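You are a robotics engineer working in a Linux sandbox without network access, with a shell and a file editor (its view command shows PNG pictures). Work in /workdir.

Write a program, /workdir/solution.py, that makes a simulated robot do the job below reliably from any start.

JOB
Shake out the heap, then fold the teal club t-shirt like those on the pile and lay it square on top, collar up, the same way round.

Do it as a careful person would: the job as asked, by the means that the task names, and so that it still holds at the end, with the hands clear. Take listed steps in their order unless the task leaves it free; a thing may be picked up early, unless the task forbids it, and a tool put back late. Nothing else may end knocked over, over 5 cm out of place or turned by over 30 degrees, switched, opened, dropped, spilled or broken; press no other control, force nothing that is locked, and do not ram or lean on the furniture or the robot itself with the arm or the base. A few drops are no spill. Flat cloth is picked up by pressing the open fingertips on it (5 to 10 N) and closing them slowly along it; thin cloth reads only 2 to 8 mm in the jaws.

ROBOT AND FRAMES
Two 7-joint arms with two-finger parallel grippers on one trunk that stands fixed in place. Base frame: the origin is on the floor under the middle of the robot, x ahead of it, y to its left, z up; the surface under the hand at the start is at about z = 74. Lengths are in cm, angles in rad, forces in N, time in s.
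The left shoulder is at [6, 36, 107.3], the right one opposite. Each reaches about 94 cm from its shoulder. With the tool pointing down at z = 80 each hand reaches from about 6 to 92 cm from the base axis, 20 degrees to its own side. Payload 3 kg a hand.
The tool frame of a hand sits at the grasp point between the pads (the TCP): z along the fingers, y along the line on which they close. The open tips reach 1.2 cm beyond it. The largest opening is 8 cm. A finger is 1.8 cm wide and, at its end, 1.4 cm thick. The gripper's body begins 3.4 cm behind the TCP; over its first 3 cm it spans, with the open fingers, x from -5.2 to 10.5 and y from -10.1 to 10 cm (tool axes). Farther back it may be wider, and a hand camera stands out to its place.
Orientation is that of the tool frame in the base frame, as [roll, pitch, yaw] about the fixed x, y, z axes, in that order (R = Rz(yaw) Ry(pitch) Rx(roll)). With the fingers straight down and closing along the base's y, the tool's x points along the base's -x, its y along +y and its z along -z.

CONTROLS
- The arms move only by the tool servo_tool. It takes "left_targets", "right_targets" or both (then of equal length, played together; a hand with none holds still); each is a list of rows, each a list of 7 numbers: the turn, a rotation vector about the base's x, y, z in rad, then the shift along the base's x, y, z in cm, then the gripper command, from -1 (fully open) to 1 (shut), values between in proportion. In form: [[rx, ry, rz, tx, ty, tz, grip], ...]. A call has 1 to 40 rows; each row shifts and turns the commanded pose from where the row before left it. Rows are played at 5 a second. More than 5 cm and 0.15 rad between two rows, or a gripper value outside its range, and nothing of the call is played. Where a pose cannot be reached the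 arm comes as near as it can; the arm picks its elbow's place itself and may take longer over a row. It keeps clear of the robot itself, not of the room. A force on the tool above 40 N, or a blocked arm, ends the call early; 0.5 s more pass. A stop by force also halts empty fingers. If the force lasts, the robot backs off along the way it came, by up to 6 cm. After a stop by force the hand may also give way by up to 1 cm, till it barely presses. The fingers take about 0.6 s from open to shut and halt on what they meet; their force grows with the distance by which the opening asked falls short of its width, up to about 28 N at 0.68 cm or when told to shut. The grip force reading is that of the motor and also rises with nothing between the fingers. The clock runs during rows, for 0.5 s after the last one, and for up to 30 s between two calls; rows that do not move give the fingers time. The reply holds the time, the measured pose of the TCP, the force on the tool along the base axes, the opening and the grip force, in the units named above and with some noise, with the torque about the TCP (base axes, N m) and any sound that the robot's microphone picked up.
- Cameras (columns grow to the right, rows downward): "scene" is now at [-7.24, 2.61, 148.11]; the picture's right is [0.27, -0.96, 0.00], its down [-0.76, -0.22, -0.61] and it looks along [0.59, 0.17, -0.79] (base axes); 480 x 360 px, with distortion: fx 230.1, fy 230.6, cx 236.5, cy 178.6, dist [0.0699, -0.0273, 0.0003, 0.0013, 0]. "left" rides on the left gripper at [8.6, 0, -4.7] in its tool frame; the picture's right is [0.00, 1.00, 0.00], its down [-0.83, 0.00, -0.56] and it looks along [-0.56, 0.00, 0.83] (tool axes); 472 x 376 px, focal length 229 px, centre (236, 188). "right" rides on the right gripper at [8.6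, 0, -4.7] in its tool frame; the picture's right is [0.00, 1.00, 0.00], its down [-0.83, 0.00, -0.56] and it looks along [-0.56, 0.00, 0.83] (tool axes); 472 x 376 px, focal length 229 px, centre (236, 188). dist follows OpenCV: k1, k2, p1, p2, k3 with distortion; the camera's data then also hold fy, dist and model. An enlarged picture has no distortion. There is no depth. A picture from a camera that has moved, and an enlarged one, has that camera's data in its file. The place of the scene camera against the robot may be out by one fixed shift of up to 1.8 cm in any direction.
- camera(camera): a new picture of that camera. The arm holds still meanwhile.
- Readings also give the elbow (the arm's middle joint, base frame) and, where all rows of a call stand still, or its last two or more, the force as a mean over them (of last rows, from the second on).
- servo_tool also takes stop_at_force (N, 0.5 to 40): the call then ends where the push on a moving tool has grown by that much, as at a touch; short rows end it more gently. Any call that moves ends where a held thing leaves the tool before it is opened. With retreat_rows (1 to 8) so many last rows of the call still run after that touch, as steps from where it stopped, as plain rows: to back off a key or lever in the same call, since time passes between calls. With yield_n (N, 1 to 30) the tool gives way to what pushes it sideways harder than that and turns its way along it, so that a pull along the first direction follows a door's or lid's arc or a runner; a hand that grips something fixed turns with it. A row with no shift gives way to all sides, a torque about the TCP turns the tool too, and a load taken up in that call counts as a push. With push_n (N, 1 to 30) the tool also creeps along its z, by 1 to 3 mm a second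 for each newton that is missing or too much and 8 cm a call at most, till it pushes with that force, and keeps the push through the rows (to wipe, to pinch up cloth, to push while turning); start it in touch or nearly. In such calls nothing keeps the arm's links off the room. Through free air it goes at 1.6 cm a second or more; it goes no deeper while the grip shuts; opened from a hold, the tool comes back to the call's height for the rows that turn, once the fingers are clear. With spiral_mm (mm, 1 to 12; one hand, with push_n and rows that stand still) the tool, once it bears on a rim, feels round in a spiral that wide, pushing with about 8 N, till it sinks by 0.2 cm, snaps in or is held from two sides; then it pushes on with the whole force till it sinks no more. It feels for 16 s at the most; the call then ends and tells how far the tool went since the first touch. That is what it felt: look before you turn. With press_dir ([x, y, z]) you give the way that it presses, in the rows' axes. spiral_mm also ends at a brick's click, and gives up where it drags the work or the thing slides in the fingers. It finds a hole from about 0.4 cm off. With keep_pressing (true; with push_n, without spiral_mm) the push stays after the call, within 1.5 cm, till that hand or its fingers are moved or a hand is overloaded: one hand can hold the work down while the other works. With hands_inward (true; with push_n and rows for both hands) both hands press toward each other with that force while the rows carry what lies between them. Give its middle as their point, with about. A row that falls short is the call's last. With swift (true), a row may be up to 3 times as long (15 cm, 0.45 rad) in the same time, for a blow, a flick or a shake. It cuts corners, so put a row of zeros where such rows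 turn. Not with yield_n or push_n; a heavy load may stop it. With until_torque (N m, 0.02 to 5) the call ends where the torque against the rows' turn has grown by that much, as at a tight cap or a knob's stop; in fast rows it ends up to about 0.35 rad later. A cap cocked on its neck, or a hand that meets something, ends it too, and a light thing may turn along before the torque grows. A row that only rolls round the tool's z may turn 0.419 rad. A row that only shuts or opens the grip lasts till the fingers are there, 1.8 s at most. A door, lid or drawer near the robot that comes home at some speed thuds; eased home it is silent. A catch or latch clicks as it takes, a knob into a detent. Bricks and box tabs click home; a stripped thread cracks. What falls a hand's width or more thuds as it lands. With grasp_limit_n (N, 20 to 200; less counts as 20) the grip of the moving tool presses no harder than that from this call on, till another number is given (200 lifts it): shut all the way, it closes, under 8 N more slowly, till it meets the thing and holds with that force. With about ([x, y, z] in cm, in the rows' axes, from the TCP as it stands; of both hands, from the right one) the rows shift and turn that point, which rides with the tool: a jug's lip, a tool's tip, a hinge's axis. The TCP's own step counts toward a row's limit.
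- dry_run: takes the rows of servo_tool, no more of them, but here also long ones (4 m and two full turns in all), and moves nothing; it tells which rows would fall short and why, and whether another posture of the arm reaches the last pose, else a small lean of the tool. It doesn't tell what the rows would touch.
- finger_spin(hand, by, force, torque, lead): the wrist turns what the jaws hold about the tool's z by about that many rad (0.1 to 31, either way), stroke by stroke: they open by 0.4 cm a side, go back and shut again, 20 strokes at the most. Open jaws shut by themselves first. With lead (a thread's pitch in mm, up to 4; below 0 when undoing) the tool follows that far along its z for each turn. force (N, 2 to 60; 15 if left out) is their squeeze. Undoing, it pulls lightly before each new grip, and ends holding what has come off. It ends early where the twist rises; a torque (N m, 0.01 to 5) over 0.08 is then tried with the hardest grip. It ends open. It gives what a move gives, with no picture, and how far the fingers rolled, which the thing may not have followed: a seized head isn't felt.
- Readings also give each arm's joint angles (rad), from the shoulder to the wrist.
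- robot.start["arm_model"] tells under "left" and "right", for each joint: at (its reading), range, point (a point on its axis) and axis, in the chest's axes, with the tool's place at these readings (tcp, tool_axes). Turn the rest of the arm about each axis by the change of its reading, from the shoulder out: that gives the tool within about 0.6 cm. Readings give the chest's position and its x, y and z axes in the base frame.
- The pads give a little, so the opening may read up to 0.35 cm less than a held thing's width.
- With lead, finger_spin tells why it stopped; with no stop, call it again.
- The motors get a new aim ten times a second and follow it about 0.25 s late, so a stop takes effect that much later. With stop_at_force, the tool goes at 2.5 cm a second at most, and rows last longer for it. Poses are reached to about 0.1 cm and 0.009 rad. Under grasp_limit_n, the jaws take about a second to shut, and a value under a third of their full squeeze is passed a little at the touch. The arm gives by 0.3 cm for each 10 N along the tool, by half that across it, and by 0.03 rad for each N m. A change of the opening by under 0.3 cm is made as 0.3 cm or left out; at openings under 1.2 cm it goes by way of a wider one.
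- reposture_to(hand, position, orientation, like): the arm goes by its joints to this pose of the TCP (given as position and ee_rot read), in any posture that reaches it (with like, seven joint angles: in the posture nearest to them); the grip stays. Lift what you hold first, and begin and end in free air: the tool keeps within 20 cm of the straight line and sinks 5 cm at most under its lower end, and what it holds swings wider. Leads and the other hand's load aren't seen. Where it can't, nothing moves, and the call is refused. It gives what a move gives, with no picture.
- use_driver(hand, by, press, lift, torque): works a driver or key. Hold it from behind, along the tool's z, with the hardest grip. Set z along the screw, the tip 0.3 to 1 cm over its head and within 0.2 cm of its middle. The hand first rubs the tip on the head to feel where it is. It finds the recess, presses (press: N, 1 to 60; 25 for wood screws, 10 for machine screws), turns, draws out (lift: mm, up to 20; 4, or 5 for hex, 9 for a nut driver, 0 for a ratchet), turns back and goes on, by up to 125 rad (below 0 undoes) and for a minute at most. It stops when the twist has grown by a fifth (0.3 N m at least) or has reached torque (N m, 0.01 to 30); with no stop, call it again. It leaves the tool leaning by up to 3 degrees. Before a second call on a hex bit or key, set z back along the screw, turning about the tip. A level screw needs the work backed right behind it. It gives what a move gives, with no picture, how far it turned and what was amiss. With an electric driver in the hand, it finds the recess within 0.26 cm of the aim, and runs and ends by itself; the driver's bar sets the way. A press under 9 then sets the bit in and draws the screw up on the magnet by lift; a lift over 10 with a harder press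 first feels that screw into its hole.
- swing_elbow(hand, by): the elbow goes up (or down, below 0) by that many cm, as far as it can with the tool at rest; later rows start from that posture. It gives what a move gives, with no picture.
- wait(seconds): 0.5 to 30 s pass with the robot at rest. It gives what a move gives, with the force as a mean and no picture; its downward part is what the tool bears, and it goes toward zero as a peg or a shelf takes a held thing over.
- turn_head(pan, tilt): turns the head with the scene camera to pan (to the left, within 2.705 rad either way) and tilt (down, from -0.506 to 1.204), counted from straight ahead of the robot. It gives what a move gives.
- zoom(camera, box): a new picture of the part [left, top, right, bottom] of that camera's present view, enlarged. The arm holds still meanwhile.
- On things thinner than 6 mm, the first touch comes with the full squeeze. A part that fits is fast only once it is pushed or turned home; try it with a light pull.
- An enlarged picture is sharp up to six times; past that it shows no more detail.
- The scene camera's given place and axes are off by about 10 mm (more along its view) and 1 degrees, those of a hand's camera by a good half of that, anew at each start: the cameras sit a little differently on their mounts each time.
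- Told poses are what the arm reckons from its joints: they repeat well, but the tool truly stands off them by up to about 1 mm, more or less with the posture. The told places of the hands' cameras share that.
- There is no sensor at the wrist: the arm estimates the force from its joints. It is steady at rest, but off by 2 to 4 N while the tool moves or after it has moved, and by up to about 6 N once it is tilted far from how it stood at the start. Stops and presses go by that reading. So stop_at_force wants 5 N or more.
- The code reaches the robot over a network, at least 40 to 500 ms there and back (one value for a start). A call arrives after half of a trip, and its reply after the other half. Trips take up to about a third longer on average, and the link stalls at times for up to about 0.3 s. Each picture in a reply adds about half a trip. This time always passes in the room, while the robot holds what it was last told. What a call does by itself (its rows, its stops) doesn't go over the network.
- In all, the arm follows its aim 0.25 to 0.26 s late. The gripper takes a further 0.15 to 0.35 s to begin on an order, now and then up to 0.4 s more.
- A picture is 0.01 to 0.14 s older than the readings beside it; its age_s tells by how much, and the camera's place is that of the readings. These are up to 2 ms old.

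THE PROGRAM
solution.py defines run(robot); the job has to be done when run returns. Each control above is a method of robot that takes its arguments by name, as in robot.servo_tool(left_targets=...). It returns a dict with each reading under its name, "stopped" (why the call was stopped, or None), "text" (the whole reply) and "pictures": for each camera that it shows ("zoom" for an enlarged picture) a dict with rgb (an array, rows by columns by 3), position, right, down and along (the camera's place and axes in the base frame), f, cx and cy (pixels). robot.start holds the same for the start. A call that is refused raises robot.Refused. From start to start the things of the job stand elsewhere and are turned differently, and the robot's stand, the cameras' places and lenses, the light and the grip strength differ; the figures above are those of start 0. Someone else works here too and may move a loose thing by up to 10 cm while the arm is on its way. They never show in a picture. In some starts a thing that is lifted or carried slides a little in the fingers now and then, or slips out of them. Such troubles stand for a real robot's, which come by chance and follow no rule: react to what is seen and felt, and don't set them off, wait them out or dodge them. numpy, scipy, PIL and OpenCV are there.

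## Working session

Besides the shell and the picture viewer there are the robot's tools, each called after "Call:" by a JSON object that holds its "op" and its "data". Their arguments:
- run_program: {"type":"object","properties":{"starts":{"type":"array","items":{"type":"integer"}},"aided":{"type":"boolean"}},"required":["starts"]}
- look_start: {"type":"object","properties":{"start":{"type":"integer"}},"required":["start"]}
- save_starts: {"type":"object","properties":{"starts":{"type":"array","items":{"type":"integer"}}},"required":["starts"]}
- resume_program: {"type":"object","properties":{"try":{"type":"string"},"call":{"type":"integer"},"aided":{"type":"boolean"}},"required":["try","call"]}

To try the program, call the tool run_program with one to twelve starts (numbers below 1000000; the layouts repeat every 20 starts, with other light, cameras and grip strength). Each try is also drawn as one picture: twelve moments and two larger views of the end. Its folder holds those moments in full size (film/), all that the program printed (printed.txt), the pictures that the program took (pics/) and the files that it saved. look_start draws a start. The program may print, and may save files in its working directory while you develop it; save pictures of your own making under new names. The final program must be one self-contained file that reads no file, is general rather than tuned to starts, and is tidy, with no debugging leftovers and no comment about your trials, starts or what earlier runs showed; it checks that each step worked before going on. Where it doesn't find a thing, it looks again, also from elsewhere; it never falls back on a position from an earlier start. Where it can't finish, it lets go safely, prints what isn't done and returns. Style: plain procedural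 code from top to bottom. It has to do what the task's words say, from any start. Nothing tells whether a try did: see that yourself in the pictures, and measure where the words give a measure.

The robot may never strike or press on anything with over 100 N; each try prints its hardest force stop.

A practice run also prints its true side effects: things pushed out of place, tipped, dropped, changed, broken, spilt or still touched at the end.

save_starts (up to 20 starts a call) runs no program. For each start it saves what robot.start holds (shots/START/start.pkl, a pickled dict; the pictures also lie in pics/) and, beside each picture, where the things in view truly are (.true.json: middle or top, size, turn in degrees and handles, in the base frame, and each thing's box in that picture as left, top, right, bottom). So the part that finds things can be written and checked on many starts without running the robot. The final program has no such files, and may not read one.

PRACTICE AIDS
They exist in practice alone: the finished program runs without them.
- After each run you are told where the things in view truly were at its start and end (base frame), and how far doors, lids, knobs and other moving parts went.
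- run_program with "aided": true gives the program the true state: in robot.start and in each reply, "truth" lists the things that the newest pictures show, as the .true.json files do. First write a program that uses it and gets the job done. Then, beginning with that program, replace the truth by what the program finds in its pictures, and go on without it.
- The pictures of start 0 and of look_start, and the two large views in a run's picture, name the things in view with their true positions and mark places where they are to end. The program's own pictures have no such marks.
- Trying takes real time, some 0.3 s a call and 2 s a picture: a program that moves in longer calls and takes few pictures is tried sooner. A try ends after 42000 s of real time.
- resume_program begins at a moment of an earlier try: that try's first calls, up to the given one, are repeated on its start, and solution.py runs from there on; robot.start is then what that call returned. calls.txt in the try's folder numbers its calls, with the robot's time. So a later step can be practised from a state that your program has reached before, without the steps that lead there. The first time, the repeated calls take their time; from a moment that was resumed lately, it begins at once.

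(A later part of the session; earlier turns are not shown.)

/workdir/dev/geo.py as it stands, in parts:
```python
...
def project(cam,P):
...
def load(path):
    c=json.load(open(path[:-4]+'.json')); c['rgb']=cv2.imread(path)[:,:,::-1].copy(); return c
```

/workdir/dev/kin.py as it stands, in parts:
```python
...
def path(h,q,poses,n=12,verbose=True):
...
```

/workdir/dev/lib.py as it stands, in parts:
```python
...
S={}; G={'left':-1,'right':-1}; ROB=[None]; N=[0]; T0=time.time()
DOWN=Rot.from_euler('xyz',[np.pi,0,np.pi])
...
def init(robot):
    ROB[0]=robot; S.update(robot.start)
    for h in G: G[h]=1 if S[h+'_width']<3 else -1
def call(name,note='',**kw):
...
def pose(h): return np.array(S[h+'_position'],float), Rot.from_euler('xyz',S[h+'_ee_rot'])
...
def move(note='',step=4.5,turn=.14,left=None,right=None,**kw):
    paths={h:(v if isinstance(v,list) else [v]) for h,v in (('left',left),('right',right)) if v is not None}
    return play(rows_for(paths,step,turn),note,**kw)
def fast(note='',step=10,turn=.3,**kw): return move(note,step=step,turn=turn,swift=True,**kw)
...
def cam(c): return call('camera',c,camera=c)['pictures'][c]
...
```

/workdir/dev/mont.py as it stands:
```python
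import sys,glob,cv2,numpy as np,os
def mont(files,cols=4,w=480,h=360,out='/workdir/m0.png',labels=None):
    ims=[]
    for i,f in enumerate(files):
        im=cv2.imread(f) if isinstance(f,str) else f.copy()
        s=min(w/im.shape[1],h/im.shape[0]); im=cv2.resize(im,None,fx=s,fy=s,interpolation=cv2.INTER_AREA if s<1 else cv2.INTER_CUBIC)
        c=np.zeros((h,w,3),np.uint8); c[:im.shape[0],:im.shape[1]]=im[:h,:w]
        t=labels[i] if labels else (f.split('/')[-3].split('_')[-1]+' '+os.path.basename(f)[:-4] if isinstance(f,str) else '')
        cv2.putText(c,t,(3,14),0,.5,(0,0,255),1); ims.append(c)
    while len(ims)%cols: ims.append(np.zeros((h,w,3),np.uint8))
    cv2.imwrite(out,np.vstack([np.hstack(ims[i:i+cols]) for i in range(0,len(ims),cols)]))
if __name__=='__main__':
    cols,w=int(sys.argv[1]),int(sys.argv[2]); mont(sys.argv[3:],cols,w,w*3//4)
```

```bash
cd /workdir; cat >> dev/lib.py <<'E'
def ori(yaw,lx=0,ly=0):
    return Rot.from_rotvec(np.radians([ly,-lx,0.]))*Rot.from_euler('z',yaw,degrees=True)*DOWN
def sample(c,P):
    uv=project(c,P).astype(np.float32)
    im=cv2.remap(np.ascontiguousarray(c['rgb']),uv[...,0],uv[...,1],cv2.INTER_LINEAR).astype(np.float32)
    h,w=c['rgb'].shape[:2]
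    return im,(uv[...,0]>0)&(uv[...,0]<w-1)&(uv[...,1]>0)&(uv[...,1]<h-1)
def find_table(c):
    best=None
    a=np.arange(5,90,.5); b=np.arange(-30,80,.5); A,B=np.meshgrid(a,b,indexing='ij')
    for t in np.radians(np.arange(-15,15.1,.5)):
        P=np.stack([A*np.cos(t)-B*np.sin(t),A*np.sin(t)+B*np.cos(t),0*A+74],-1)
        im,ok=sample(c,P); w=(im[...,0]-im[...,2])/(im[...,0]+im[...,2]+30)
        near=np.clip(w[3:]-w[:-3],-.1,.15)*(ok[3:]&ok[:-3]); side=np.clip(w[:,:-3]-w[:,3:],-.05,.1)*(ok[:,3:]&ok[:,:-3])
        n=near[:70,b<35].mean(1); s=side[a>32].mean(0)*(b[:-3]>30)
        n=np.convolve(n,[1,2,1],'same'); s=np.convolve(s,[1,2,1],'same')
        sc=n.max()+s.max()
        if best is None or sc>best[0]: best=(sc,t,a[n.argmax()]+.75,b[s.argmax()]+.75)
    return best[1:]
E
cd dev; python3 -c "
from lib import *
import json
for i in range(20):
    c=pickle.load(open(f'../shots/{i}/start.pkl','rb'))['pictures']['scene']
    t,n,s=find_table(c)
    th=[x for x in json.load(open(f'../shots/{i}/pics/000_scene.true.json'))['things'] if 'folded' in x['name']]
    o=''
    if th:
        p=th[0]['centre']; o=(round(p[0]*np.cos(t)+p[1]*np.sin(t)-n,1),round(s-(-p[0]*np.sin(t)+p[1]*np.cos(t))-14.3,1),round(th[0]['yaw']+90-np.degrees(t),1))
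    print(i,round(np.degrees(t),1),n,s,*o)
"; cd ..; cat > solution.py <<'E'
import sys; sys.path.insert(0,'/workdir/dev')
from lib import *
import io,contextlib
def run(robot):
    init(robot); out=[]
    with contextlib.redirect_stdout(open('log.txt','w')):
        call('turn_head',pan=0.15,tilt=0.8)
        t,n,s=find_table(cam('scene')); out.append(f'table {np.degrees(t):.1f} {n} {s}')
        W=lambda a,b,z:np.array([a*np.cos(t)-b*np.sin(t),a*np.sin(t)+b*np.cos(t),z])
        d=np.degrees(t)
        move('',left=([55,30,105],ori(-90)))
        for a,z,lx,ly in ((34,82,-10,25),(48,78,0,25),(70,78,5,25),(70,78,5,10),(48,78,0,35),(70,135,30,25)):
            move('',left=[(W(a,s-20,max(z,98)),ori(d-90,lx,ly)),(W(a,s-17,z),None)])
            r=move('',left=(W(a,s+1,z),None),step=1,stop_at_force=6)
            p=pose('left')[0]; e=S['left_elbow']
            out.append(f"{a,z,lx,ly} gap {s-(-p[0]*np.sin(t)+p[1]*np.cos(t)):.1f} elbow gap {s-(-e[0]*np.sin(t)+e[1]*np.cos(t)):.1f} {(r['stopped'] or '')[28:90]}")
            move('',left=[(W(a,s-17,z),None),(W(a,s-20,max(z,98)),None)])
    print('\n'.join(out))
E
```

```text
0 6.0 24.75 50.75 22.9 74.6 -0.0
1 0.5 20.25 56.25 23.6 74.6 0.5
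2 5.5 24.25 57.25 23.5 79.6 0.5
3 5.5 25.25 57.75 21.1 77.4 3.5
4 2.0 26.25 55.75 20.4 75.9 1.0
5 1.5 22.75 57.25 23.8 78.5 0.5
6 4.0 23.75 53.75 22.2 77.1 3.0
7 2.0 21.25 56.25 23.2 77.7 1.0
8 -7.0 26.25 62.25 23.5 77.3 1.0
9 -7.0 24.25 56.25 24.0 70.4 2.0
10 -5.5 23.75 54.25 22.4 75.7 1.5
11 3.0 22.75 54.25 22.8 75.2 2.0
12 2.5 23.75 53.75 22.7 75.0 2.5
13 -1.5 25.75 53.25 21.3 76.2 0.5
14 3.0 25.75 61.25 20.0 81.9 -0.0
15 -1.5 24.25 56.25
16 -1.5 24.75 52.25 23.1 75.6 0.5
17 2.5 20.25 57.75 24.6 78.2 0.5
18 -1.5 25.25 57.25 21.7 78.7 0.5
19 -0.5 21.25 54.75 24.1 76.9 0.5
```

Call:
{"op": "run_program", "data": {"starts": [0,9]}}

```text
start 0: the program ran to its end; ended at 69 s after 21 calls; force stops 0; side effects: none; picture: runs/006_start0/film.png
truly, at the start (base frame, cm): teal club t-shirt middle [47.5, 8.2, 78.4], its own corners (two of the hem, then the upper outer ends) [[56.7, 9.8, 74.3], [46.6, 6.2, 74.2], [54.3, 21.4, 75.2], [54.9, 2.9, 74.1]], the middle of its top edge [36.3, 10.3, 74.4], 12% lying open; folded club t-shirt middle [51.4, -33.0, 76.9], turned -84.0 degrees; folded club t-shirt middle [52.3, -33.4, 74.9], turned -85.0 degrees; yellow cloth middle [79.0, -33.2, 76.6], its own corners [[76.8, -33.4, 74.1], [83.3, -43.1, 75.6], [84.5, -24.4, 76.0], [79.5, -19.3, 74.2]], 21% lying open
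truly, at the end (base frame, cm): teal club t-shirt middle [47.5, 8.2, 78.4], its own corners (two of the hem, then the upper outer ends) [[56.7, 9.8, 74.3], [46.6, 6.2, 74.2], [54.3, 21.4, 75.2], [54.9, 2.9, 74.1]], the middle of its top edge [36.3, 10.3, 74.4], 12% lying open; folded club t-shirt middle [51.4, -33.0, 76.9], turned -84.0 degrees; folded club t-shirt middle [52.3, -33.4, 74.9], turned -85.0 degrees; yellow cloth middle [79.0, -33.2, 76.6], its own corners [[76.8, -33.4, 74.1], [83.3, -43.1, 75.6], [84.5, -24.4, 76.0], [79.5, -19.3, 74.2]], 21% lying open
table 6.0 25.25 50.25
(34, 82, -10, 25) gap 4.0 elbow gap 12.8 ): the force on the tool changed by as much as was asked; the 
(48, 78, 0, 25) gap 4.3 elbow gap 12.6 ): the force on the tool changed by as much as was asked; the 
(70, 78, 5, 25) gap 4.6 elbow gap 13.7 ): the force on the tool changed by as much as was asked; the 
(70, 78, 5, 10) gap 7.1 elbow gap 11.9 ): the force on the tool changed by as much as was asked; the 
(48, 78, 0, 35) gap 2.4 elbow gap 12.2 ): the force on the tool changed by as much as was asked; the 
(70, 135, 30, 25) gap 5.2 elbow gap 14.3 ): the force on the tool changed by as much as was asked; the

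start 9: the program ran to its end; ended at 65 s after 21 calls; force stops 0; side effects: none; picture: runs/006_start9/film.png
truly, at the start (base frame, cm): teal club t-shirt middle [48.5, -0.2, 78.4], its own corners (two of the hem, then the upper outer ends) [[57.9, -0.5, 74.3], [47.2, -1.9, 74.2], [57.9, 11.3, 75.2], [54.6, -6.9, 74.1]], the middle of its top edge [38.0, 4.2, 74.4], 12% lying open; folded club t-shirt middle [44.4, -34.1, 76.9], turned -95.0 degrees; folded club t-shirt middle [45.0, -34.4, 74.9], turned -96.0 degrees; yellow cloth middle [70.6, -47.2, 76.6], its own corners [[68.4, -47.0, 74.1], [72.8, -57.8, 75.6], [77.9, -39.7, 76.0], [74.0, -33.7, 74.2]], 21% lying open
truly, at the end (base frame, cm): teal club t-shirt middle [48.5, -0.2, 78.4], its own corners (two of the hem, then the upper outer ends) [[57.9, -0.5, 74.3], [47.2, -1.9, 74.2], [57.9, 11.3, 75.2], [54.6, -6.9, 74.1]], the middle of its top edge [38.0, 4.2, 74.4], 12% lying open; folded club t-shirt middle [44.4, -34.1, 76.9], turned -95.0 degrees; folded club t-shirt middle [45.0, -34.4, 74.9], turned -96.0 degrees; yellow cloth middle [70.6, -47.2, 76.6], its own corners [[68.4, -47.0, 74.1], [72.8, -57.8, 75.6], [77.9, -39.7, 76.0], [74.0, -33.7, 74.2]], 21% lying open
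table -6.5 23.75 54.25
(34, 82, -10, 25) gap 6.5 elbow gap 15.5 ): the force on the tool changed by as much as was asked; the 
(48, 78, 0, 25) gap 6.1 elbow gap 14.7 ): the force on the tool changed by as much as was asked; the 
(70, 78, 5, 25) gap 6.2 elbow gap 14.5 ): the force on the tool changed by as much as was asked; the 
(70, 78, 5, 10) gap 8.7 elbow gap 12.7 ): the force on the tool changed by as much as was asked; the 
(48, 78, 0, 35) gap 4.3 elbow gap 14.7 ): the force on the tool changed by as much as was asked; the 
(70, 135, 30, 25) gap 5.8 elbow gap 16.5 ): the force on the tool changed by as much as was asked; the
```

```bash
cd /workdir; cat > solution.py <<'E'
import sys; sys.path.insert(0,'/workdir/dev')
from lib import *
import contextlib
def run(robot):
    init(robot)
    with contextlib.redirect_stdout(open('log.txt','w')):
        call('turn_head',pan=0.1,tilt=0.68)
        fast('',left=([52,24,118],ori(0,-18,0)),right=([50,-32,118],ori(0,-20,0)))
        cam('left'); cam('right')
        fast('',left=([58,30,118],ori(-90,10,10)),right=([52,-8,118],ori(0,-20,0)))
        cam('left'); cam('right')
        fast('',left=([56,32,140],ori(0,20,0)),right=([52,-40,140],ori(0,20,0)))
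        cam('scene')
E
```

```text
(no output)
```

Call:
{"op": "run_program", "data": {"starts": [3,8,9,13,14,17,19,7]}}

```text
start 3: the program ran to its end; ended at 8 s after 9 calls; force stops 0; side effects: none; picture: runs/007_start3/film.png
truly, at the start (base frame, cm): teal club t-shirt middle [43.0, 15.6, 78.4], its own corners (two of the hem, then the upper outer ends) [[33.8, 13.8, 74.3], [43.8, 17.5, 74.2], [36.3, 2.3, 75.2], [35.5, 20.7, 74.1]], the middle of its top edge [54.2, 13.6, 74.4], 12% lying open; folded club t-shirt middle [49.4, -29.4, 76.9], turned -81.0 degrees; yellow cloth middle [77.2, -29.7, 76.6], its own corners [[75.0, -30.0, 74.1], [81.6, -39.5, 75.6], [82.6, -20.8, 76.0], [77.4, -15.8, 74.2]], 21% lying open; folded club t-shirt middle [50.1, -29.6, 74.9], turned -83.0 degrees
truly, at the end (base frame, cm): teal club t-shirt middle [43.0, 15.6, 78.4], its own corners (two of the hem, then the upper outer ends) [[33.8, 13.8, 74.3], [43.8, 17.5, 74.2], [36.3, 2.3, 75.2], [35.5, 20.7, 74.1]], the middle of its top edge [54.2, 13.6, 74.4], 12% lying open

start 8: the program ran to its end; ended at 11 s after 9 calls; force stops 0; side effects: none; picture: runs/007_start8/film.png
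truly, at the start (base frame, cm): teal club t-shirt middle [50.7, 5.9, 78.4], its own corners (two of the hem, then the upper outer ends) [[60.0, 5.6, 74.3], [49.4, 4.2, 74.2], [60.1, 17.4, 75.2], [56.8, -0.8, 74.1]], the middle of its top edge [40.2, 10.3, 74.4], 12% lying open; yellow cloth middle [72.7, -41.2, 76.6], its own corners [[70.5, -41.0, 74.1], [74.8, -51.8, 75.6], [80.0, -33.7, 76.0], [76.1, -27.7, 74.2]], 21% lying open; folded club t-shirt middle [45.8, -35.2, 76.9], turned -96.0 degrees; folded club t-shirt middle [46.6, -35.7, 74.9], turned -98.0 degrees
truly, at the end (base frame, cm): teal club t-shirt middle [50.7, 5.9, 78.4], its own corners (two of the hem, then the upper outer ends) [[60.0, 5.6, 74.3], [49.4, 4.2, 74.2], [60.1, 17.4, 75.2], [56.8, -0.8, 74.1]], the middle of its top edge [40.2, 10.3, 74.4], 12% lying open

start 9: the program ran to its end; ended at 9 s after 9 calls; force stops 0; side effects: none; picture: runs/007_start9/film.png
truly, at the start (base frame, cm): teal club t-shirt middle [48.5, -0.2, 78.4], its own corners (two of the hem, then the upper outer ends) [[57.9, -0.5, 74.3], [47.2, -1.9, 74.2], [57.9, 11.3, 75.2], [54.6, -6.9, 74.1]], the middle of its top edge [38.0, 4.2, 74.4], 12% lying open; folded club t-shirt middle [44.4, -34.1, 76.9], turned -95.0 degrees; folded club t-shirt middle [45.0, -34.4, 74.9], turned -96.0 degrees; yellow cloth middle [70.6, -47.2, 76.6], its own corners [[68.4, -47.0, 74.1], [72.8, -57.8, 75.6], [77.9, -39.7, 76.0], [74.0, -33.7, 74.2]], 21% lying open
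truly, at the end (base frame, cm): teal club t-shirt middle [48.5, -0.2, 78.4], its own corners (two of the hem, then the upper outer ends) [[57.9, -0.5, 74.3], [47.2, -1.9, 74.2], [57.9, 11.3, 75.2], [54.6, -6.9, 74.1]], the middle of its top edge [38.0, 4.2, 74.4], 12% lying open

start 13: the program ran to its end; ended at 10 s after 9 calls; force stops 0; side effects: none; picture: runs/007_start13/film.png
truly, at the start (base frame, cm): teal club t-shirt middle [45.5, 7.4, 78.4], its own corners (two of the hem, then the upper outer ends) [[36.2, 6.9, 74.3], [46.6, 9.3, 74.2], [37.2, -4.9, 75.2], [38.8, 13.6, 74.1]], the middle of its top edge [56.4, 4.0, 74.4], 12% lying open; folded club t-shirt middle [46.1, -38.5, 76.9], turned -91.0 degrees; folded club t-shirt middle [46.9, -38.9, 74.9], turned -92.0 degrees; yellow cloth middle [73.5, -42.0, 76.6], its own corners [[71.2, -41.9, 74.1], [76.5, -52.3, 75.6], [80.0, -33.8, 76.0], [75.6, -28.2, 74.2]], 21% lying open
truly, at the end (base frame, cm): teal club t-shirt middle [45.5, 7.4, 78.4], its own corners (two of the hem, then the upper outer ends) [[36.2, 6.9, 74.3], [46.6, 9.3, 74.2], [37.2, -4.9, 75.2], [38.8, 13.6, 74.1]], the middle of its top edge [56.4, 4.0, 74.4], 12% lying open

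start 14: the program ran to its end; ended at 11 s after 9 calls; force stops 0; side effects: none; picture: runs/007_start14/film.png
truly, at the start (base frame, cm): teal club t-shirt middle [45.8, 8.8, 78.4], its own corners (two of the hem, then the upper outer ends) [[55.1, 10.0, 74.3], [44.8, 7.0, 74.2], [53.3, 21.7, 75.2], [52.9, 3.2, 74.1]], the middle of its top edge [34.7, 11.5, 74.4], 12% lying open; folded club t-shirt middle [47.5, -32.5, 76.9], turned -87.0 degrees; folded club t-shirt middle [48.4, -32.9, 74.9], turned -88.0 degrees; yellow cloth middle [75.1, -34.1, 76.6], its own corners [[72.9, -34.3, 74.1], [78.8, -44.2, 75.6], [81.1, -25.6, 76.0], [76.3, -20.3, 74.2]], 21% lying open
truly, at the end (base frame, cm): teal club t-shirt middle [45.8, 8.8, 78.4], its own corners (two of the hem, then the upper outer ends) [[55.1, 10.0, 74.3], [44.8, 7.0, 74.2], [53.3, 21.7, 75.2], [52.9, 3.2, 74.1]], the middle of its top edge [34.7, 11.5, 74.4], 12% lying open

start 17: the program ran to its end; ended at 8 s after 9 calls; force stops 0; side effects: none; picture: runs/007_start17/film.png
truly, at the start (base frame, cm): teal club t-shirt middle [44.6, 8.6, 78.4], its own corners (two of the hem, then the upper outer ends) [[53.9, 9.7, 74.3], [43.6, 6.7, 74.2], [52.0, 21.4, 75.2], [51.7, 2.9, 74.1]], the middle of its top edge [33.5, 11.2, 74.4], 12% lying open; folded club t-shirt middle [46.3, -32.8, 76.9], turned -87.0 degrees; folded club t-shirt middle [47.2, -33.2, 74.9], turned -88.0 degrees
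truly, at the end (base frame, cm): teal club t-shirt middle [44.6, 8.6, 78.4], its own corners (two of the hem, then the upper outer ends) [[53.9, 9.7, 74.3], [43.6, 6.7, 74.2], [52.0, 21.4, 75.2], [51.7, 2.9, 74.1]], the middle of its top edge [33.5, 11.2, 74.4], 12% lying open

start 19: the program ran to its end; ended at 9 s after 9 calls; force stops 0; side effects: none; picture: runs/007_start19/film.png
truly, at the start (base frame, cm): teal club t-shirt middle [45.7, 4.6, 78.4], its own corners (two of the hem, then the upper outer ends) [[55.1, 5.2, 74.3], [44.6, 2.8, 74.2], [54.0, 16.9, 75.2], [52.5, -1.5, 74.1]], the middle of its top edge [34.8, 7.9, 74.4], 12% lying open; folded club t-shirt middle [45.0, -36.8, 76.9], turned -90.0 degrees; folded club t-shirt middle [45.8, -37.2, 74.9], turned -92.0 degrees; yellow cloth middle [72.4, -40.1, 76.6], its own corners [[70.2, -40.1, 74.1], [75.5, -50.4, 75.6], [78.9, -31.9, 76.0], [74.4, -26.3, 74.2]], 21% lying open
truly, at the end (base frame, cm): teal club t-shirt middle [45.7, 4.6, 78.4], its own corners (two of the hem, then the upper outer ends) [[55.1, 5.2, 74.3], [44.6, 2.8, 74.2], [54.0, 16.9, 75.2], [52.5, -1.5, 74.1]], the middle of its top edge [34.8, 7.9, 74.4], 12% lying open

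start 7: the program ran to its end; ended at 9 s after 9 calls; force stops 0; side effects: none; picture: runs/007_start7/film.png
truly, at the start (base frame, cm): teal club t-shirt middle [44.9, 6.1, 78.4], its own corners (two of the hem, then the upper outer ends) [[54.2, 7.2, 74.3], [43.9, 4.3, 74.2], [52.5, 18.9, 75.2], [52.0, 0.4, 74.1]], the middle of its top edge [33.9, 8.9, 74.4], 12% lying open; yellow cloth middle [73.8, -37.1, 76.6], its own corners [[71.5, -37.2, 74.1], [77.4, -47.3, 75.6], [79.8, -28.6, 76.0], [75.1, -23.3, 74.2]], 21% lying open; folded club t-shirt middle [45.7, -34.2, 76.9], turned -87.0 degrees; folded club t-shirt middle [46.5, -34.6, 74.9], turned -88.0 degrees
truly, at the end (base frame, cm): teal club t-shirt middle [44.9, 6.1, 78.4], its own corners (two of the hem, then the upper outer ends) [[54.2, 7.2, 74.3], [43.9, 4.3, 74.2], [52.5, 18.9, 75.2], [52.0, 0.4, 74.1]], the middle of its top edge [33.9, 8.9, 74.4], 12% lying open
```

```bash
cd /workdir; python3 dev/mont.py 5 384 $(for s in 3 9 17 19; do ls runs/007_start$s/pics/*.png | grep -v /000_; done); sed -e 's/F \[[^]]*\]//' runs/007_start9/log.txt | grep -A2 servo
```

```text
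[2] servo_tool  rows 3 real 1 t 2.6 
     l [ 52.1  24.  118. ] w 8.0  elb [ 12.  34. 139.] q [ 0.14 -0.07  0.08  1.83  0.07  1.69  0.22]
     r [ 50.  -32.  118.1] w 8.0  elb [ 10. -36. 140.] q [ 0.09 -0.15 -0.01  1.91  0.03  1.72  0.08]
--
[5] servo_tool  rows 6 real 3 t 5.7 
     l [ 58.   29.9 118. ] w 8.0  elb [  8.  36. 140.] q [ 0.18 -0.21  0.    2.06 -0.23  1.16 -1.31]
     r [ 52.   -8.1 118. ] w 8.0  elb [ 17. -31. 138.] q [0.29 0.14 0.21 1.58 0.14 1.74 0.5 ]
--
[8] servo_tool  rows 6 real 3 t 8.8 
     l [ 56.  32. 140.] w 8.0  elb [  5.  35. 140.] q [ 0.01 -0.29  0.06  1.64 -0.01  1.44  0.08]
     r [ 52.  -39.7 139.9] w 8.0  elb [  1. -37. 140.] q [ 0.06 -0.4  -0.11  1.74 -0.03  1.46 -0.05]
```

View /workdir/m0.png

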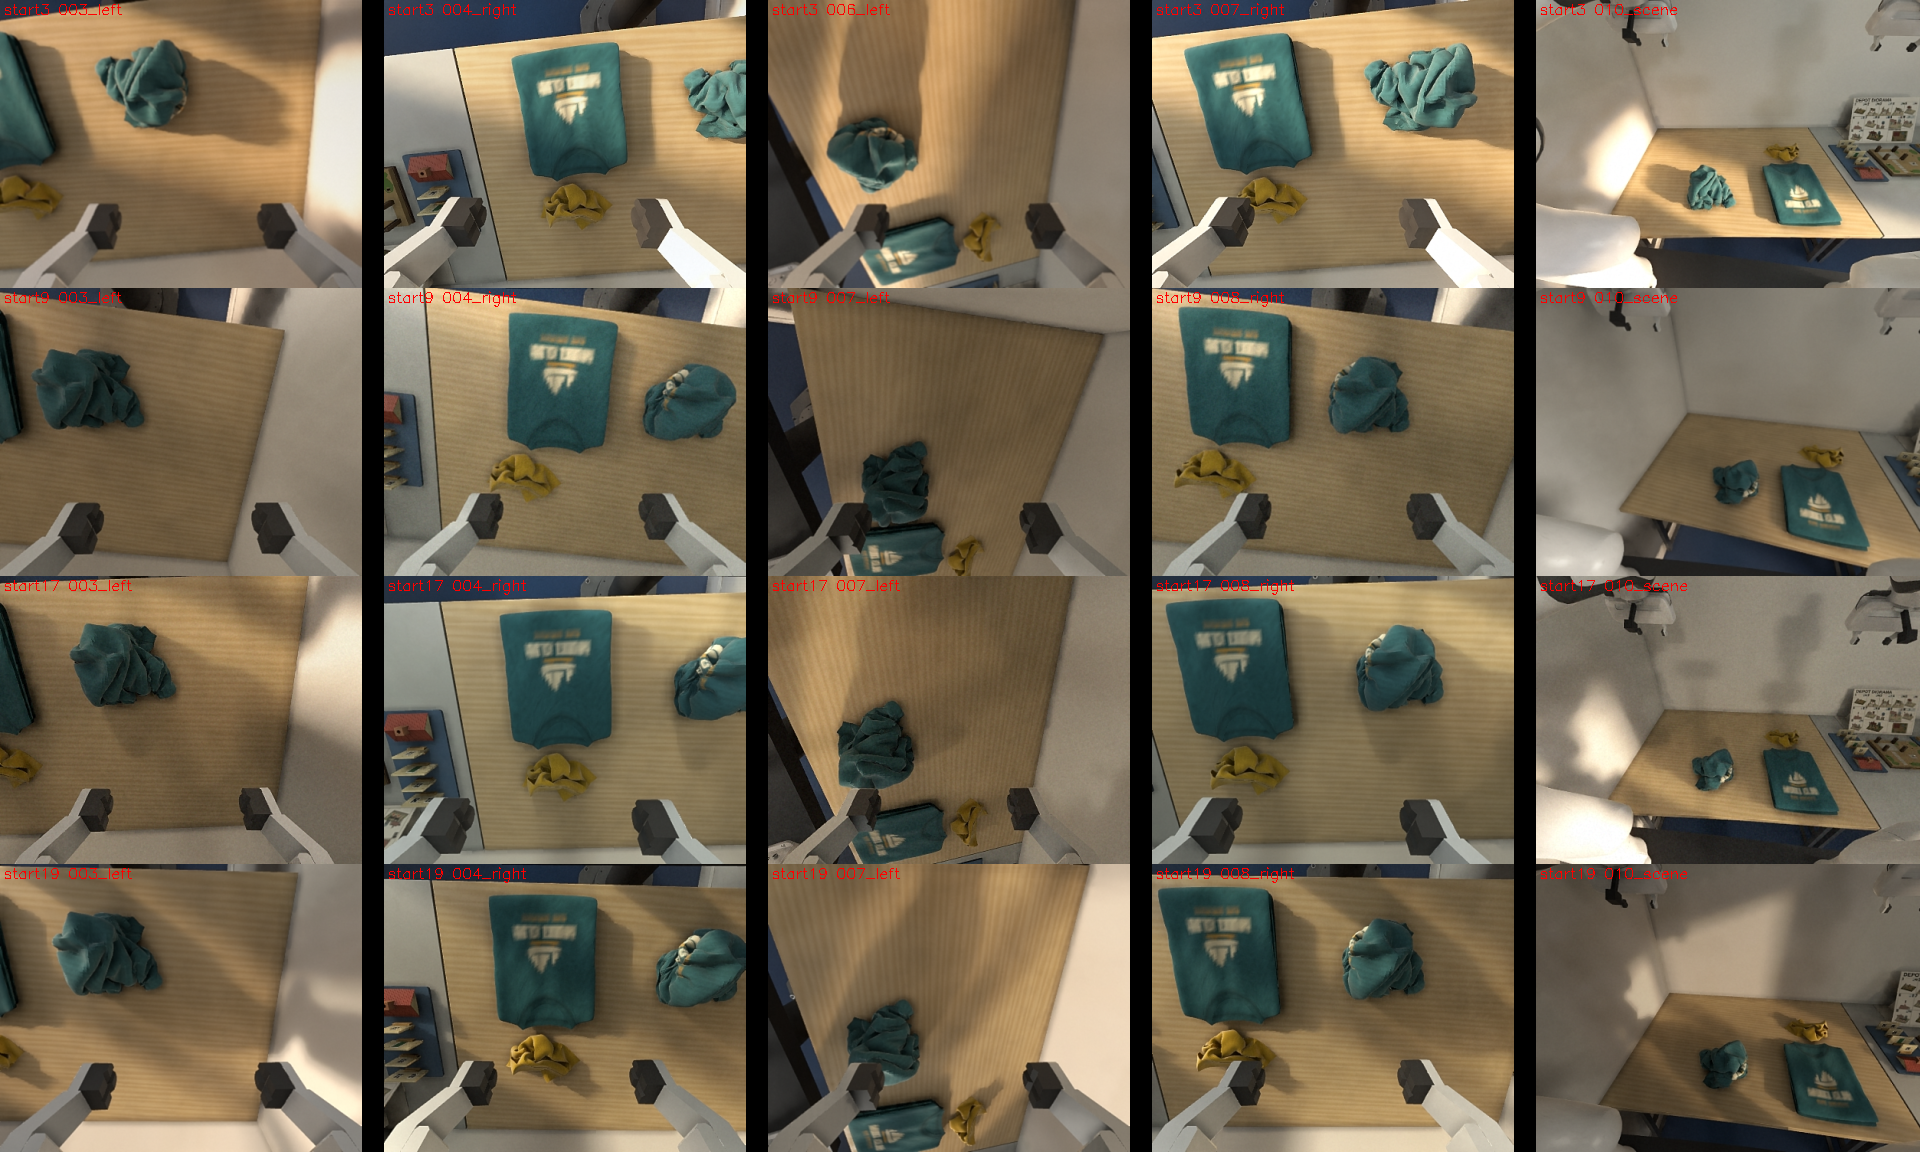

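```bash
cd /workdir; ls; ls runs; cat dev/lib.py; cat dev/geo.py; cat solution.py
```

```text
dev
m0.png
m1.png
pics
runs
shots
solution.py
start0
002_start1
003_start0
004_start0
004_start9
005_start0
005_start1
005_start2
005_start3
006_start0
006_start9
007_start13
007_start14
007_start17
007_start19
007_start3
007_start7
007_start8
007_start9
import numpy as np, time, cv2, pickle
from scipy.spatial.transform import Rotation as Rot
from geo import project
S={}; G={'left':-1,'right':-1}; ROB=[None]; N=[0]; T0=time.time()
DOWN=Rot.from_euler('xyz',[np.pi,0,np.pi])
def tool(az=0,el=0,roll=0):
    return Rot.from_euler('z',az,degrees=True)*Rot.from_euler('y',-el,degrees=True)*DOWN*Rot.from_euler('z',roll,degrees=True)
def init(robot):
    ROB[0]=robot; S.update(robot.start)
    for h in G: G[h]=1 if S[h+'_width']<3 else -1
def call(name,note='',**kw):
    t=time.time(); r=getattr(ROB[0],name)(**kw); N[0]+=1
    S.update({k:v for k,v in r.items() if k not in('truth',)})
    s=f"[{N[0]}] {name} {note} real {time.time()-t:.0f} t {S.get('t')} {r.get('stopped') or ''}"
    if name not in('camera','zoom','dry_run'):
        for h in G: s+=f"\n     {h[0]} {np.round(S[h+'_position'],1)} w {S[h+'_width']} F {S[h+'_ft_force']} elb {np.round(S[h+'_elbow'])} q {np.round(S[h+'_joint angles'],2)}"
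    for th in r.get('truth') or []:
        if 'teal' in th['name']: S['tee']=th; s+=f"\n     TRUE {th['own_corners']} neck {th['neck']} open {th['lies_open']} top {th['top_z']}"
    print(s,flush=True); return r
def pose(h): return np.array(S[h+'_position'],float), Rot.from_euler('xyz',S[h+'_ee_rot'])
def rows_for(paths,step=4.5,turn=.14,swift=False):
    """paths: hand -> list of (p,R[,grip]) way points, played together"""
    cur={h:pose(h) for h in paths}; rows={h:[] for h in paths}
    for i in range(max(len(v) for v in paths.values())):
        n=1; d={}
        for h,v in paths.items():
            w=v[min(i,len(v)-1)]; p0,R0=cur[h]
            p=p0 if w[0] is None else np.array(w[0],float); R=R0 if w[1] is None else w[1]
            if len(w)>2: G[h]=w[2]
            dr=(R*R0.inv()).as_rotvec(); d[h]=(dr,p-p0,G[h]); cur[h]=(p,R)
            n=max(n,int(np.ceil(np.linalg.norm(p-p0)/step-1e-6)),int(np.ceil(np.linalg.norm(dr)/turn-1e-6)))
        for h,(dr,dp,g) in d.items(): rows[h]+=[[float(x) for x in np.r_[dr/n,dp/n,g]]]*n
    return rows
def play(rows,note='',**kw):
    n=len(next(iter(rows.values())))
    for i in range(0,n,40):
        r=call('servo_tool',f'{note} rows {min(40,n-i)}',**{h+'_targets':v[i:i+40] for h,v in rows.items()},**kw)
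        if r['stopped']: break
    return r
def move(note='',step=4.5,turn=.14,left=None,right=None,**kw):
    paths={h:(v if isinstance(v,list) else [v]) for h,v in (('left',left),('right',right)) if v is not None}
    return play(rows_for(paths,step,turn),note,**kw)
def fast(note='',step=10,turn=.3,**kw): return move(note,step=step,turn=turn,swift=True,**kw)
def grip(n=1,**hs):
    G.update(hs); return play({h:[[0,0,0,0,0,0,g]]*n for h,g in hs.items()},'grip')
def cam(c): return call('camera',c,camera=c)['pictures'][c]
def zoom(c,box): return call('zoom',c,camera=c,box=[int(b) for b in box])['pictures']['zoom']
def teal(rgb):
    f=cv2.GaussianBlur(rgb.astype(np.float32),(0,0),0.8); R,Gr,B=f.transpose(2,0,1)
    m=((Gr-R)/(Gr+R+10)>0.09)&((B-Gr)/(Gr+B+10)<0.06)
    return cv2.morphologyEx(m.astype(np.uint8),cv2.MORPH_OPEN,np.ones((2,2),np.uint8))
def rays(c,uv):
    uv=np.asarray(uv,np.float64).reshape(-1,1,2)
    K=np.array([[c['f'],0,c['cx']],[0,c.get('fy',c['f']),c['cy']],[0,0,1.]])
    n=cv2.undistortPoints(uv,K,np.array(c['dist'],float) if c.get('dist') is not None else None).reshape(-1,2)
    d=n[:,:1]*np.array(c['right'])+n[:,1:]*np.array(c['down'])+np.array(c['along'])
    return d/np.linalg.norm(d,axis=1,keepdims=True)
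def upright(c,anchor,half=30,z0=72,z1=185,s=4):
    """the picture redrawn on the upright plane through anchor that faces the camera"""
    n=np.array(anchor,float)-c['position']; n[2]=0; n/=np.linalg.norm(n); r=np.array([n[1],-n[0],0])
    u=(np.arange(2*half*s)+.5)/s-half; z=z1-(np.arange((z1-z0)*s)+.5)/s
    P=np.array([anchor[0],anchor[1],0])+u[None,:,None]*r+z[:,None,None]*np.array([0,0,1.])
    uv=project(c,P).astype(np.float32)
    return cv2.remap(np.ascontiguousarray(c['rgb']),uv[...,0],uv[...,1],cv2.INTER_LINEAR),P
def lowest(c,anchor):
    im,P=upright(c,anchor); m=cv2.morphologyEx(teal(im),cv2.MORPH_CLOSE,np.ones((5,5),np.uint8))
    n,lab=cv2.connectedComponents(m); w=lab.shape[1]
    cnt=np.bincount(lab[:,w//2-20:w//2+20].ravel(),minlength=n); cnt[0]=0
    rr,cc=np.nonzero(lab==cnt.argmax()); k=rr>=rr.max()-4
    return P[rr[k],cc[k]].mean(0)
def meet(c1,p1,c2,p2):
    A=np.zeros((3,3)); b=np.zeros(3)
    for c,p in((c1,p1),(c2,p2)):
        d=p-c['position']; d/=np.linalg.norm(d); M=np.eye(3)-np.outer(d,d); A+=M; b+=M@c['position']
    return np.linalg.solve(A,b)
def ontable(c,uv,z=74.5):
    d=rays(c,uv); return np.array(c['position'])+d*((z-c['position'][2])/d[:,2])[:,None]
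def shake(h,n=2,a=10):
    z=[0,0,0,0,0,0,G[h]]
    rows=[]
    for i in range(n): rows+=[[0,0,0,0,0,-a,G[h]],z,[0,0,0,0,0,a,G[h]],z]
    return play({h:rows},'shake',swift=True)
def pinch(hs,w=4.0,push=7):
    g0=1-w/4
    rows=[[0,0,0,0,0,0,g0]]*3+[[0,0,0,0,0,0,float(g)] for g in np.linspace(g0,1,5)[1:]]
    for h in hs: G[h]=1
    return play({h:rows for h in hs},'pinch',push_n=push)
def ori(yaw,lx=0,ly=0):
    return Rot.from_rotvec(np.radians([ly,-lx,0.]))*Rot.from_euler('z',yaw,degrees=True)*DOWN
def sample(c,P):
    uv=project(c,P).astype(np.float32)
    im=cv2.remap(np.ascontiguousarray(c['rgb']),uv[...,0],uv[...,1],cv2.INTER_LINEAR).astype(np.float32)
    h,w=c['rgb'].shape[:2]
    return im,(uv[...,0]>0)&(uv[...,0]<w-1)&(uv[...,1]>0)&(uv[...,1]<h-1)
def find_table(c):
    best=None
    a=np.arange(5,90,.5); b=np.arange(-30,80,.5); A,B=np.meshgrid(a,b,indexing='ij')
    for t in np.radians(np.arange(-15,15.1,.5)):
        P=np.stack([A*np.cos(t)-B*np.sin(t),A*np.sin(t)+B*np.cos(t),0*A+74],-1)
        im,ok=sample(c,P); w=(im[...,0]-im[...,2])/(im[...,0]+im[...,2]+30)
        near=np.clip(w[3:]-w[:-3],-.1,.15)*(ok[3:]&ok[:-3]); side=np.clip(w[:,:-3]-w[:,3:],-.05,.1)*(ok[:,3:]&ok[:,:-3])
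        n=near[:70,b<35].mean(1); s=side[a>32].mean(0)*(b[:-3]>30)
        n=np.convolve(n,[1,2,1],'same'); s=np.convolve(s,[1,2,1],'same')
        sc=n.max()+s.max()
        if best is None or sc>best[0]: best=(sc,t,a[n.argmax()]+.75,b[s.argmax()]+.75)
    return best[1:]
import numpy as np, cv2, pickle, json
def project(cam,P):
    P=np.asarray(P,float); d=P-np.asarray(cam['position'])
    x=d@np.asarray(cam['right']); y=d@np.asarray(cam['down']); z=d@np.asarray(cam['along'])
    z=np.where(z<1e-3,1e-3,z)
    x=x/z;y=y/z
    if cam.get('dist') is not None:
        k1,k2,p1,p2,k3=cam['dist']; r2=x*x+y*y; r2c=np.minimum(r2,2.5)
        k=1+k1*r2c+k2*r2c**2+k3*r2c**3
        x,y=x*k+2*p1*x*y+p2*(r2+2*x*x), y*k+p1*(r2+2*y*y)+2*p2*x*y
    return np.stack([cam['f']*x+cam['cx'],cam.get('fy',cam['f'])*y+cam['cy']],-1)
def ortho(cam,z=74,x0=10,x1=110,y0=-80,y1=80,s=6):
    xs=x1-(np.arange(int((x1-x0)*s))+.5)/s; ys=y1-(np.arange(int((y1-y0)*s))+.5)/s
    X,Y=np.meshgrid(xs,ys,indexing='ij')
    uv=project(cam,np.stack([X,Y,np.full_like(X,z)],-1)).astype(np.float32)
    return cv2.remap(np.ascontiguousarray(cam['rgb']),uv[...,0],uv[...,1],cv2.INTER_CUBIC)
def grid(im,x0=10,x1=110,y0=-80,y1=80,s=6):
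    im=im.copy()
    for x in range(int(np.ceil(x0/10)*10),int(x1)+1,10):
        r=int((x1-x)*s); cv2.line(im,(0,r),(12,r),(255,0,0),1); cv2.putText(im,str(x),(14,r+4),0,.4,(255,0,0),1)
        for y in range(int(np.ceil(y0/10)*10),int(y1)+1,10):
            cv2.circle(im,(int((y1-y)*s),r),1,(255,0,0),-1)
    for y in range(int(np.ceil(y0/10)*10),int(y1)+1,10):
        c=int((y1-y)*s); cv2.putText(im,str(y),(c-8,12),0,.4,(255,0,0),1)
    return im
def load(path):
    c=json.load(open(path[:-4]+'.json')); c['rgb']=cv2.imread(path)[:,:,::-1].copy(); return c
import sys; sys.path.insert(0,'/workdir/dev')
from lib import *
import contextlib
def run(robot):
    init(robot)
    with contextlib.redirect_stdout(open('log.txt','w')):
        call('turn_head',pan=0.1,tilt=0.68)
        fast('',left=([52,24,118],ori(0,-18,0)),right=([50,-32,118],ori(0,-20,0)))
        cam('left'); cam('right')
        fast('',left=([58,30,118],ori(-90,10,10)),right=([52,-8,118],ori(0,-20,0)))
        cam('left'); cam('right')
        fast('',left=([56,32,140],ori(0,20,0)),right=([52,-40,140],ori(0,20,0)))
        cam('scene')
```

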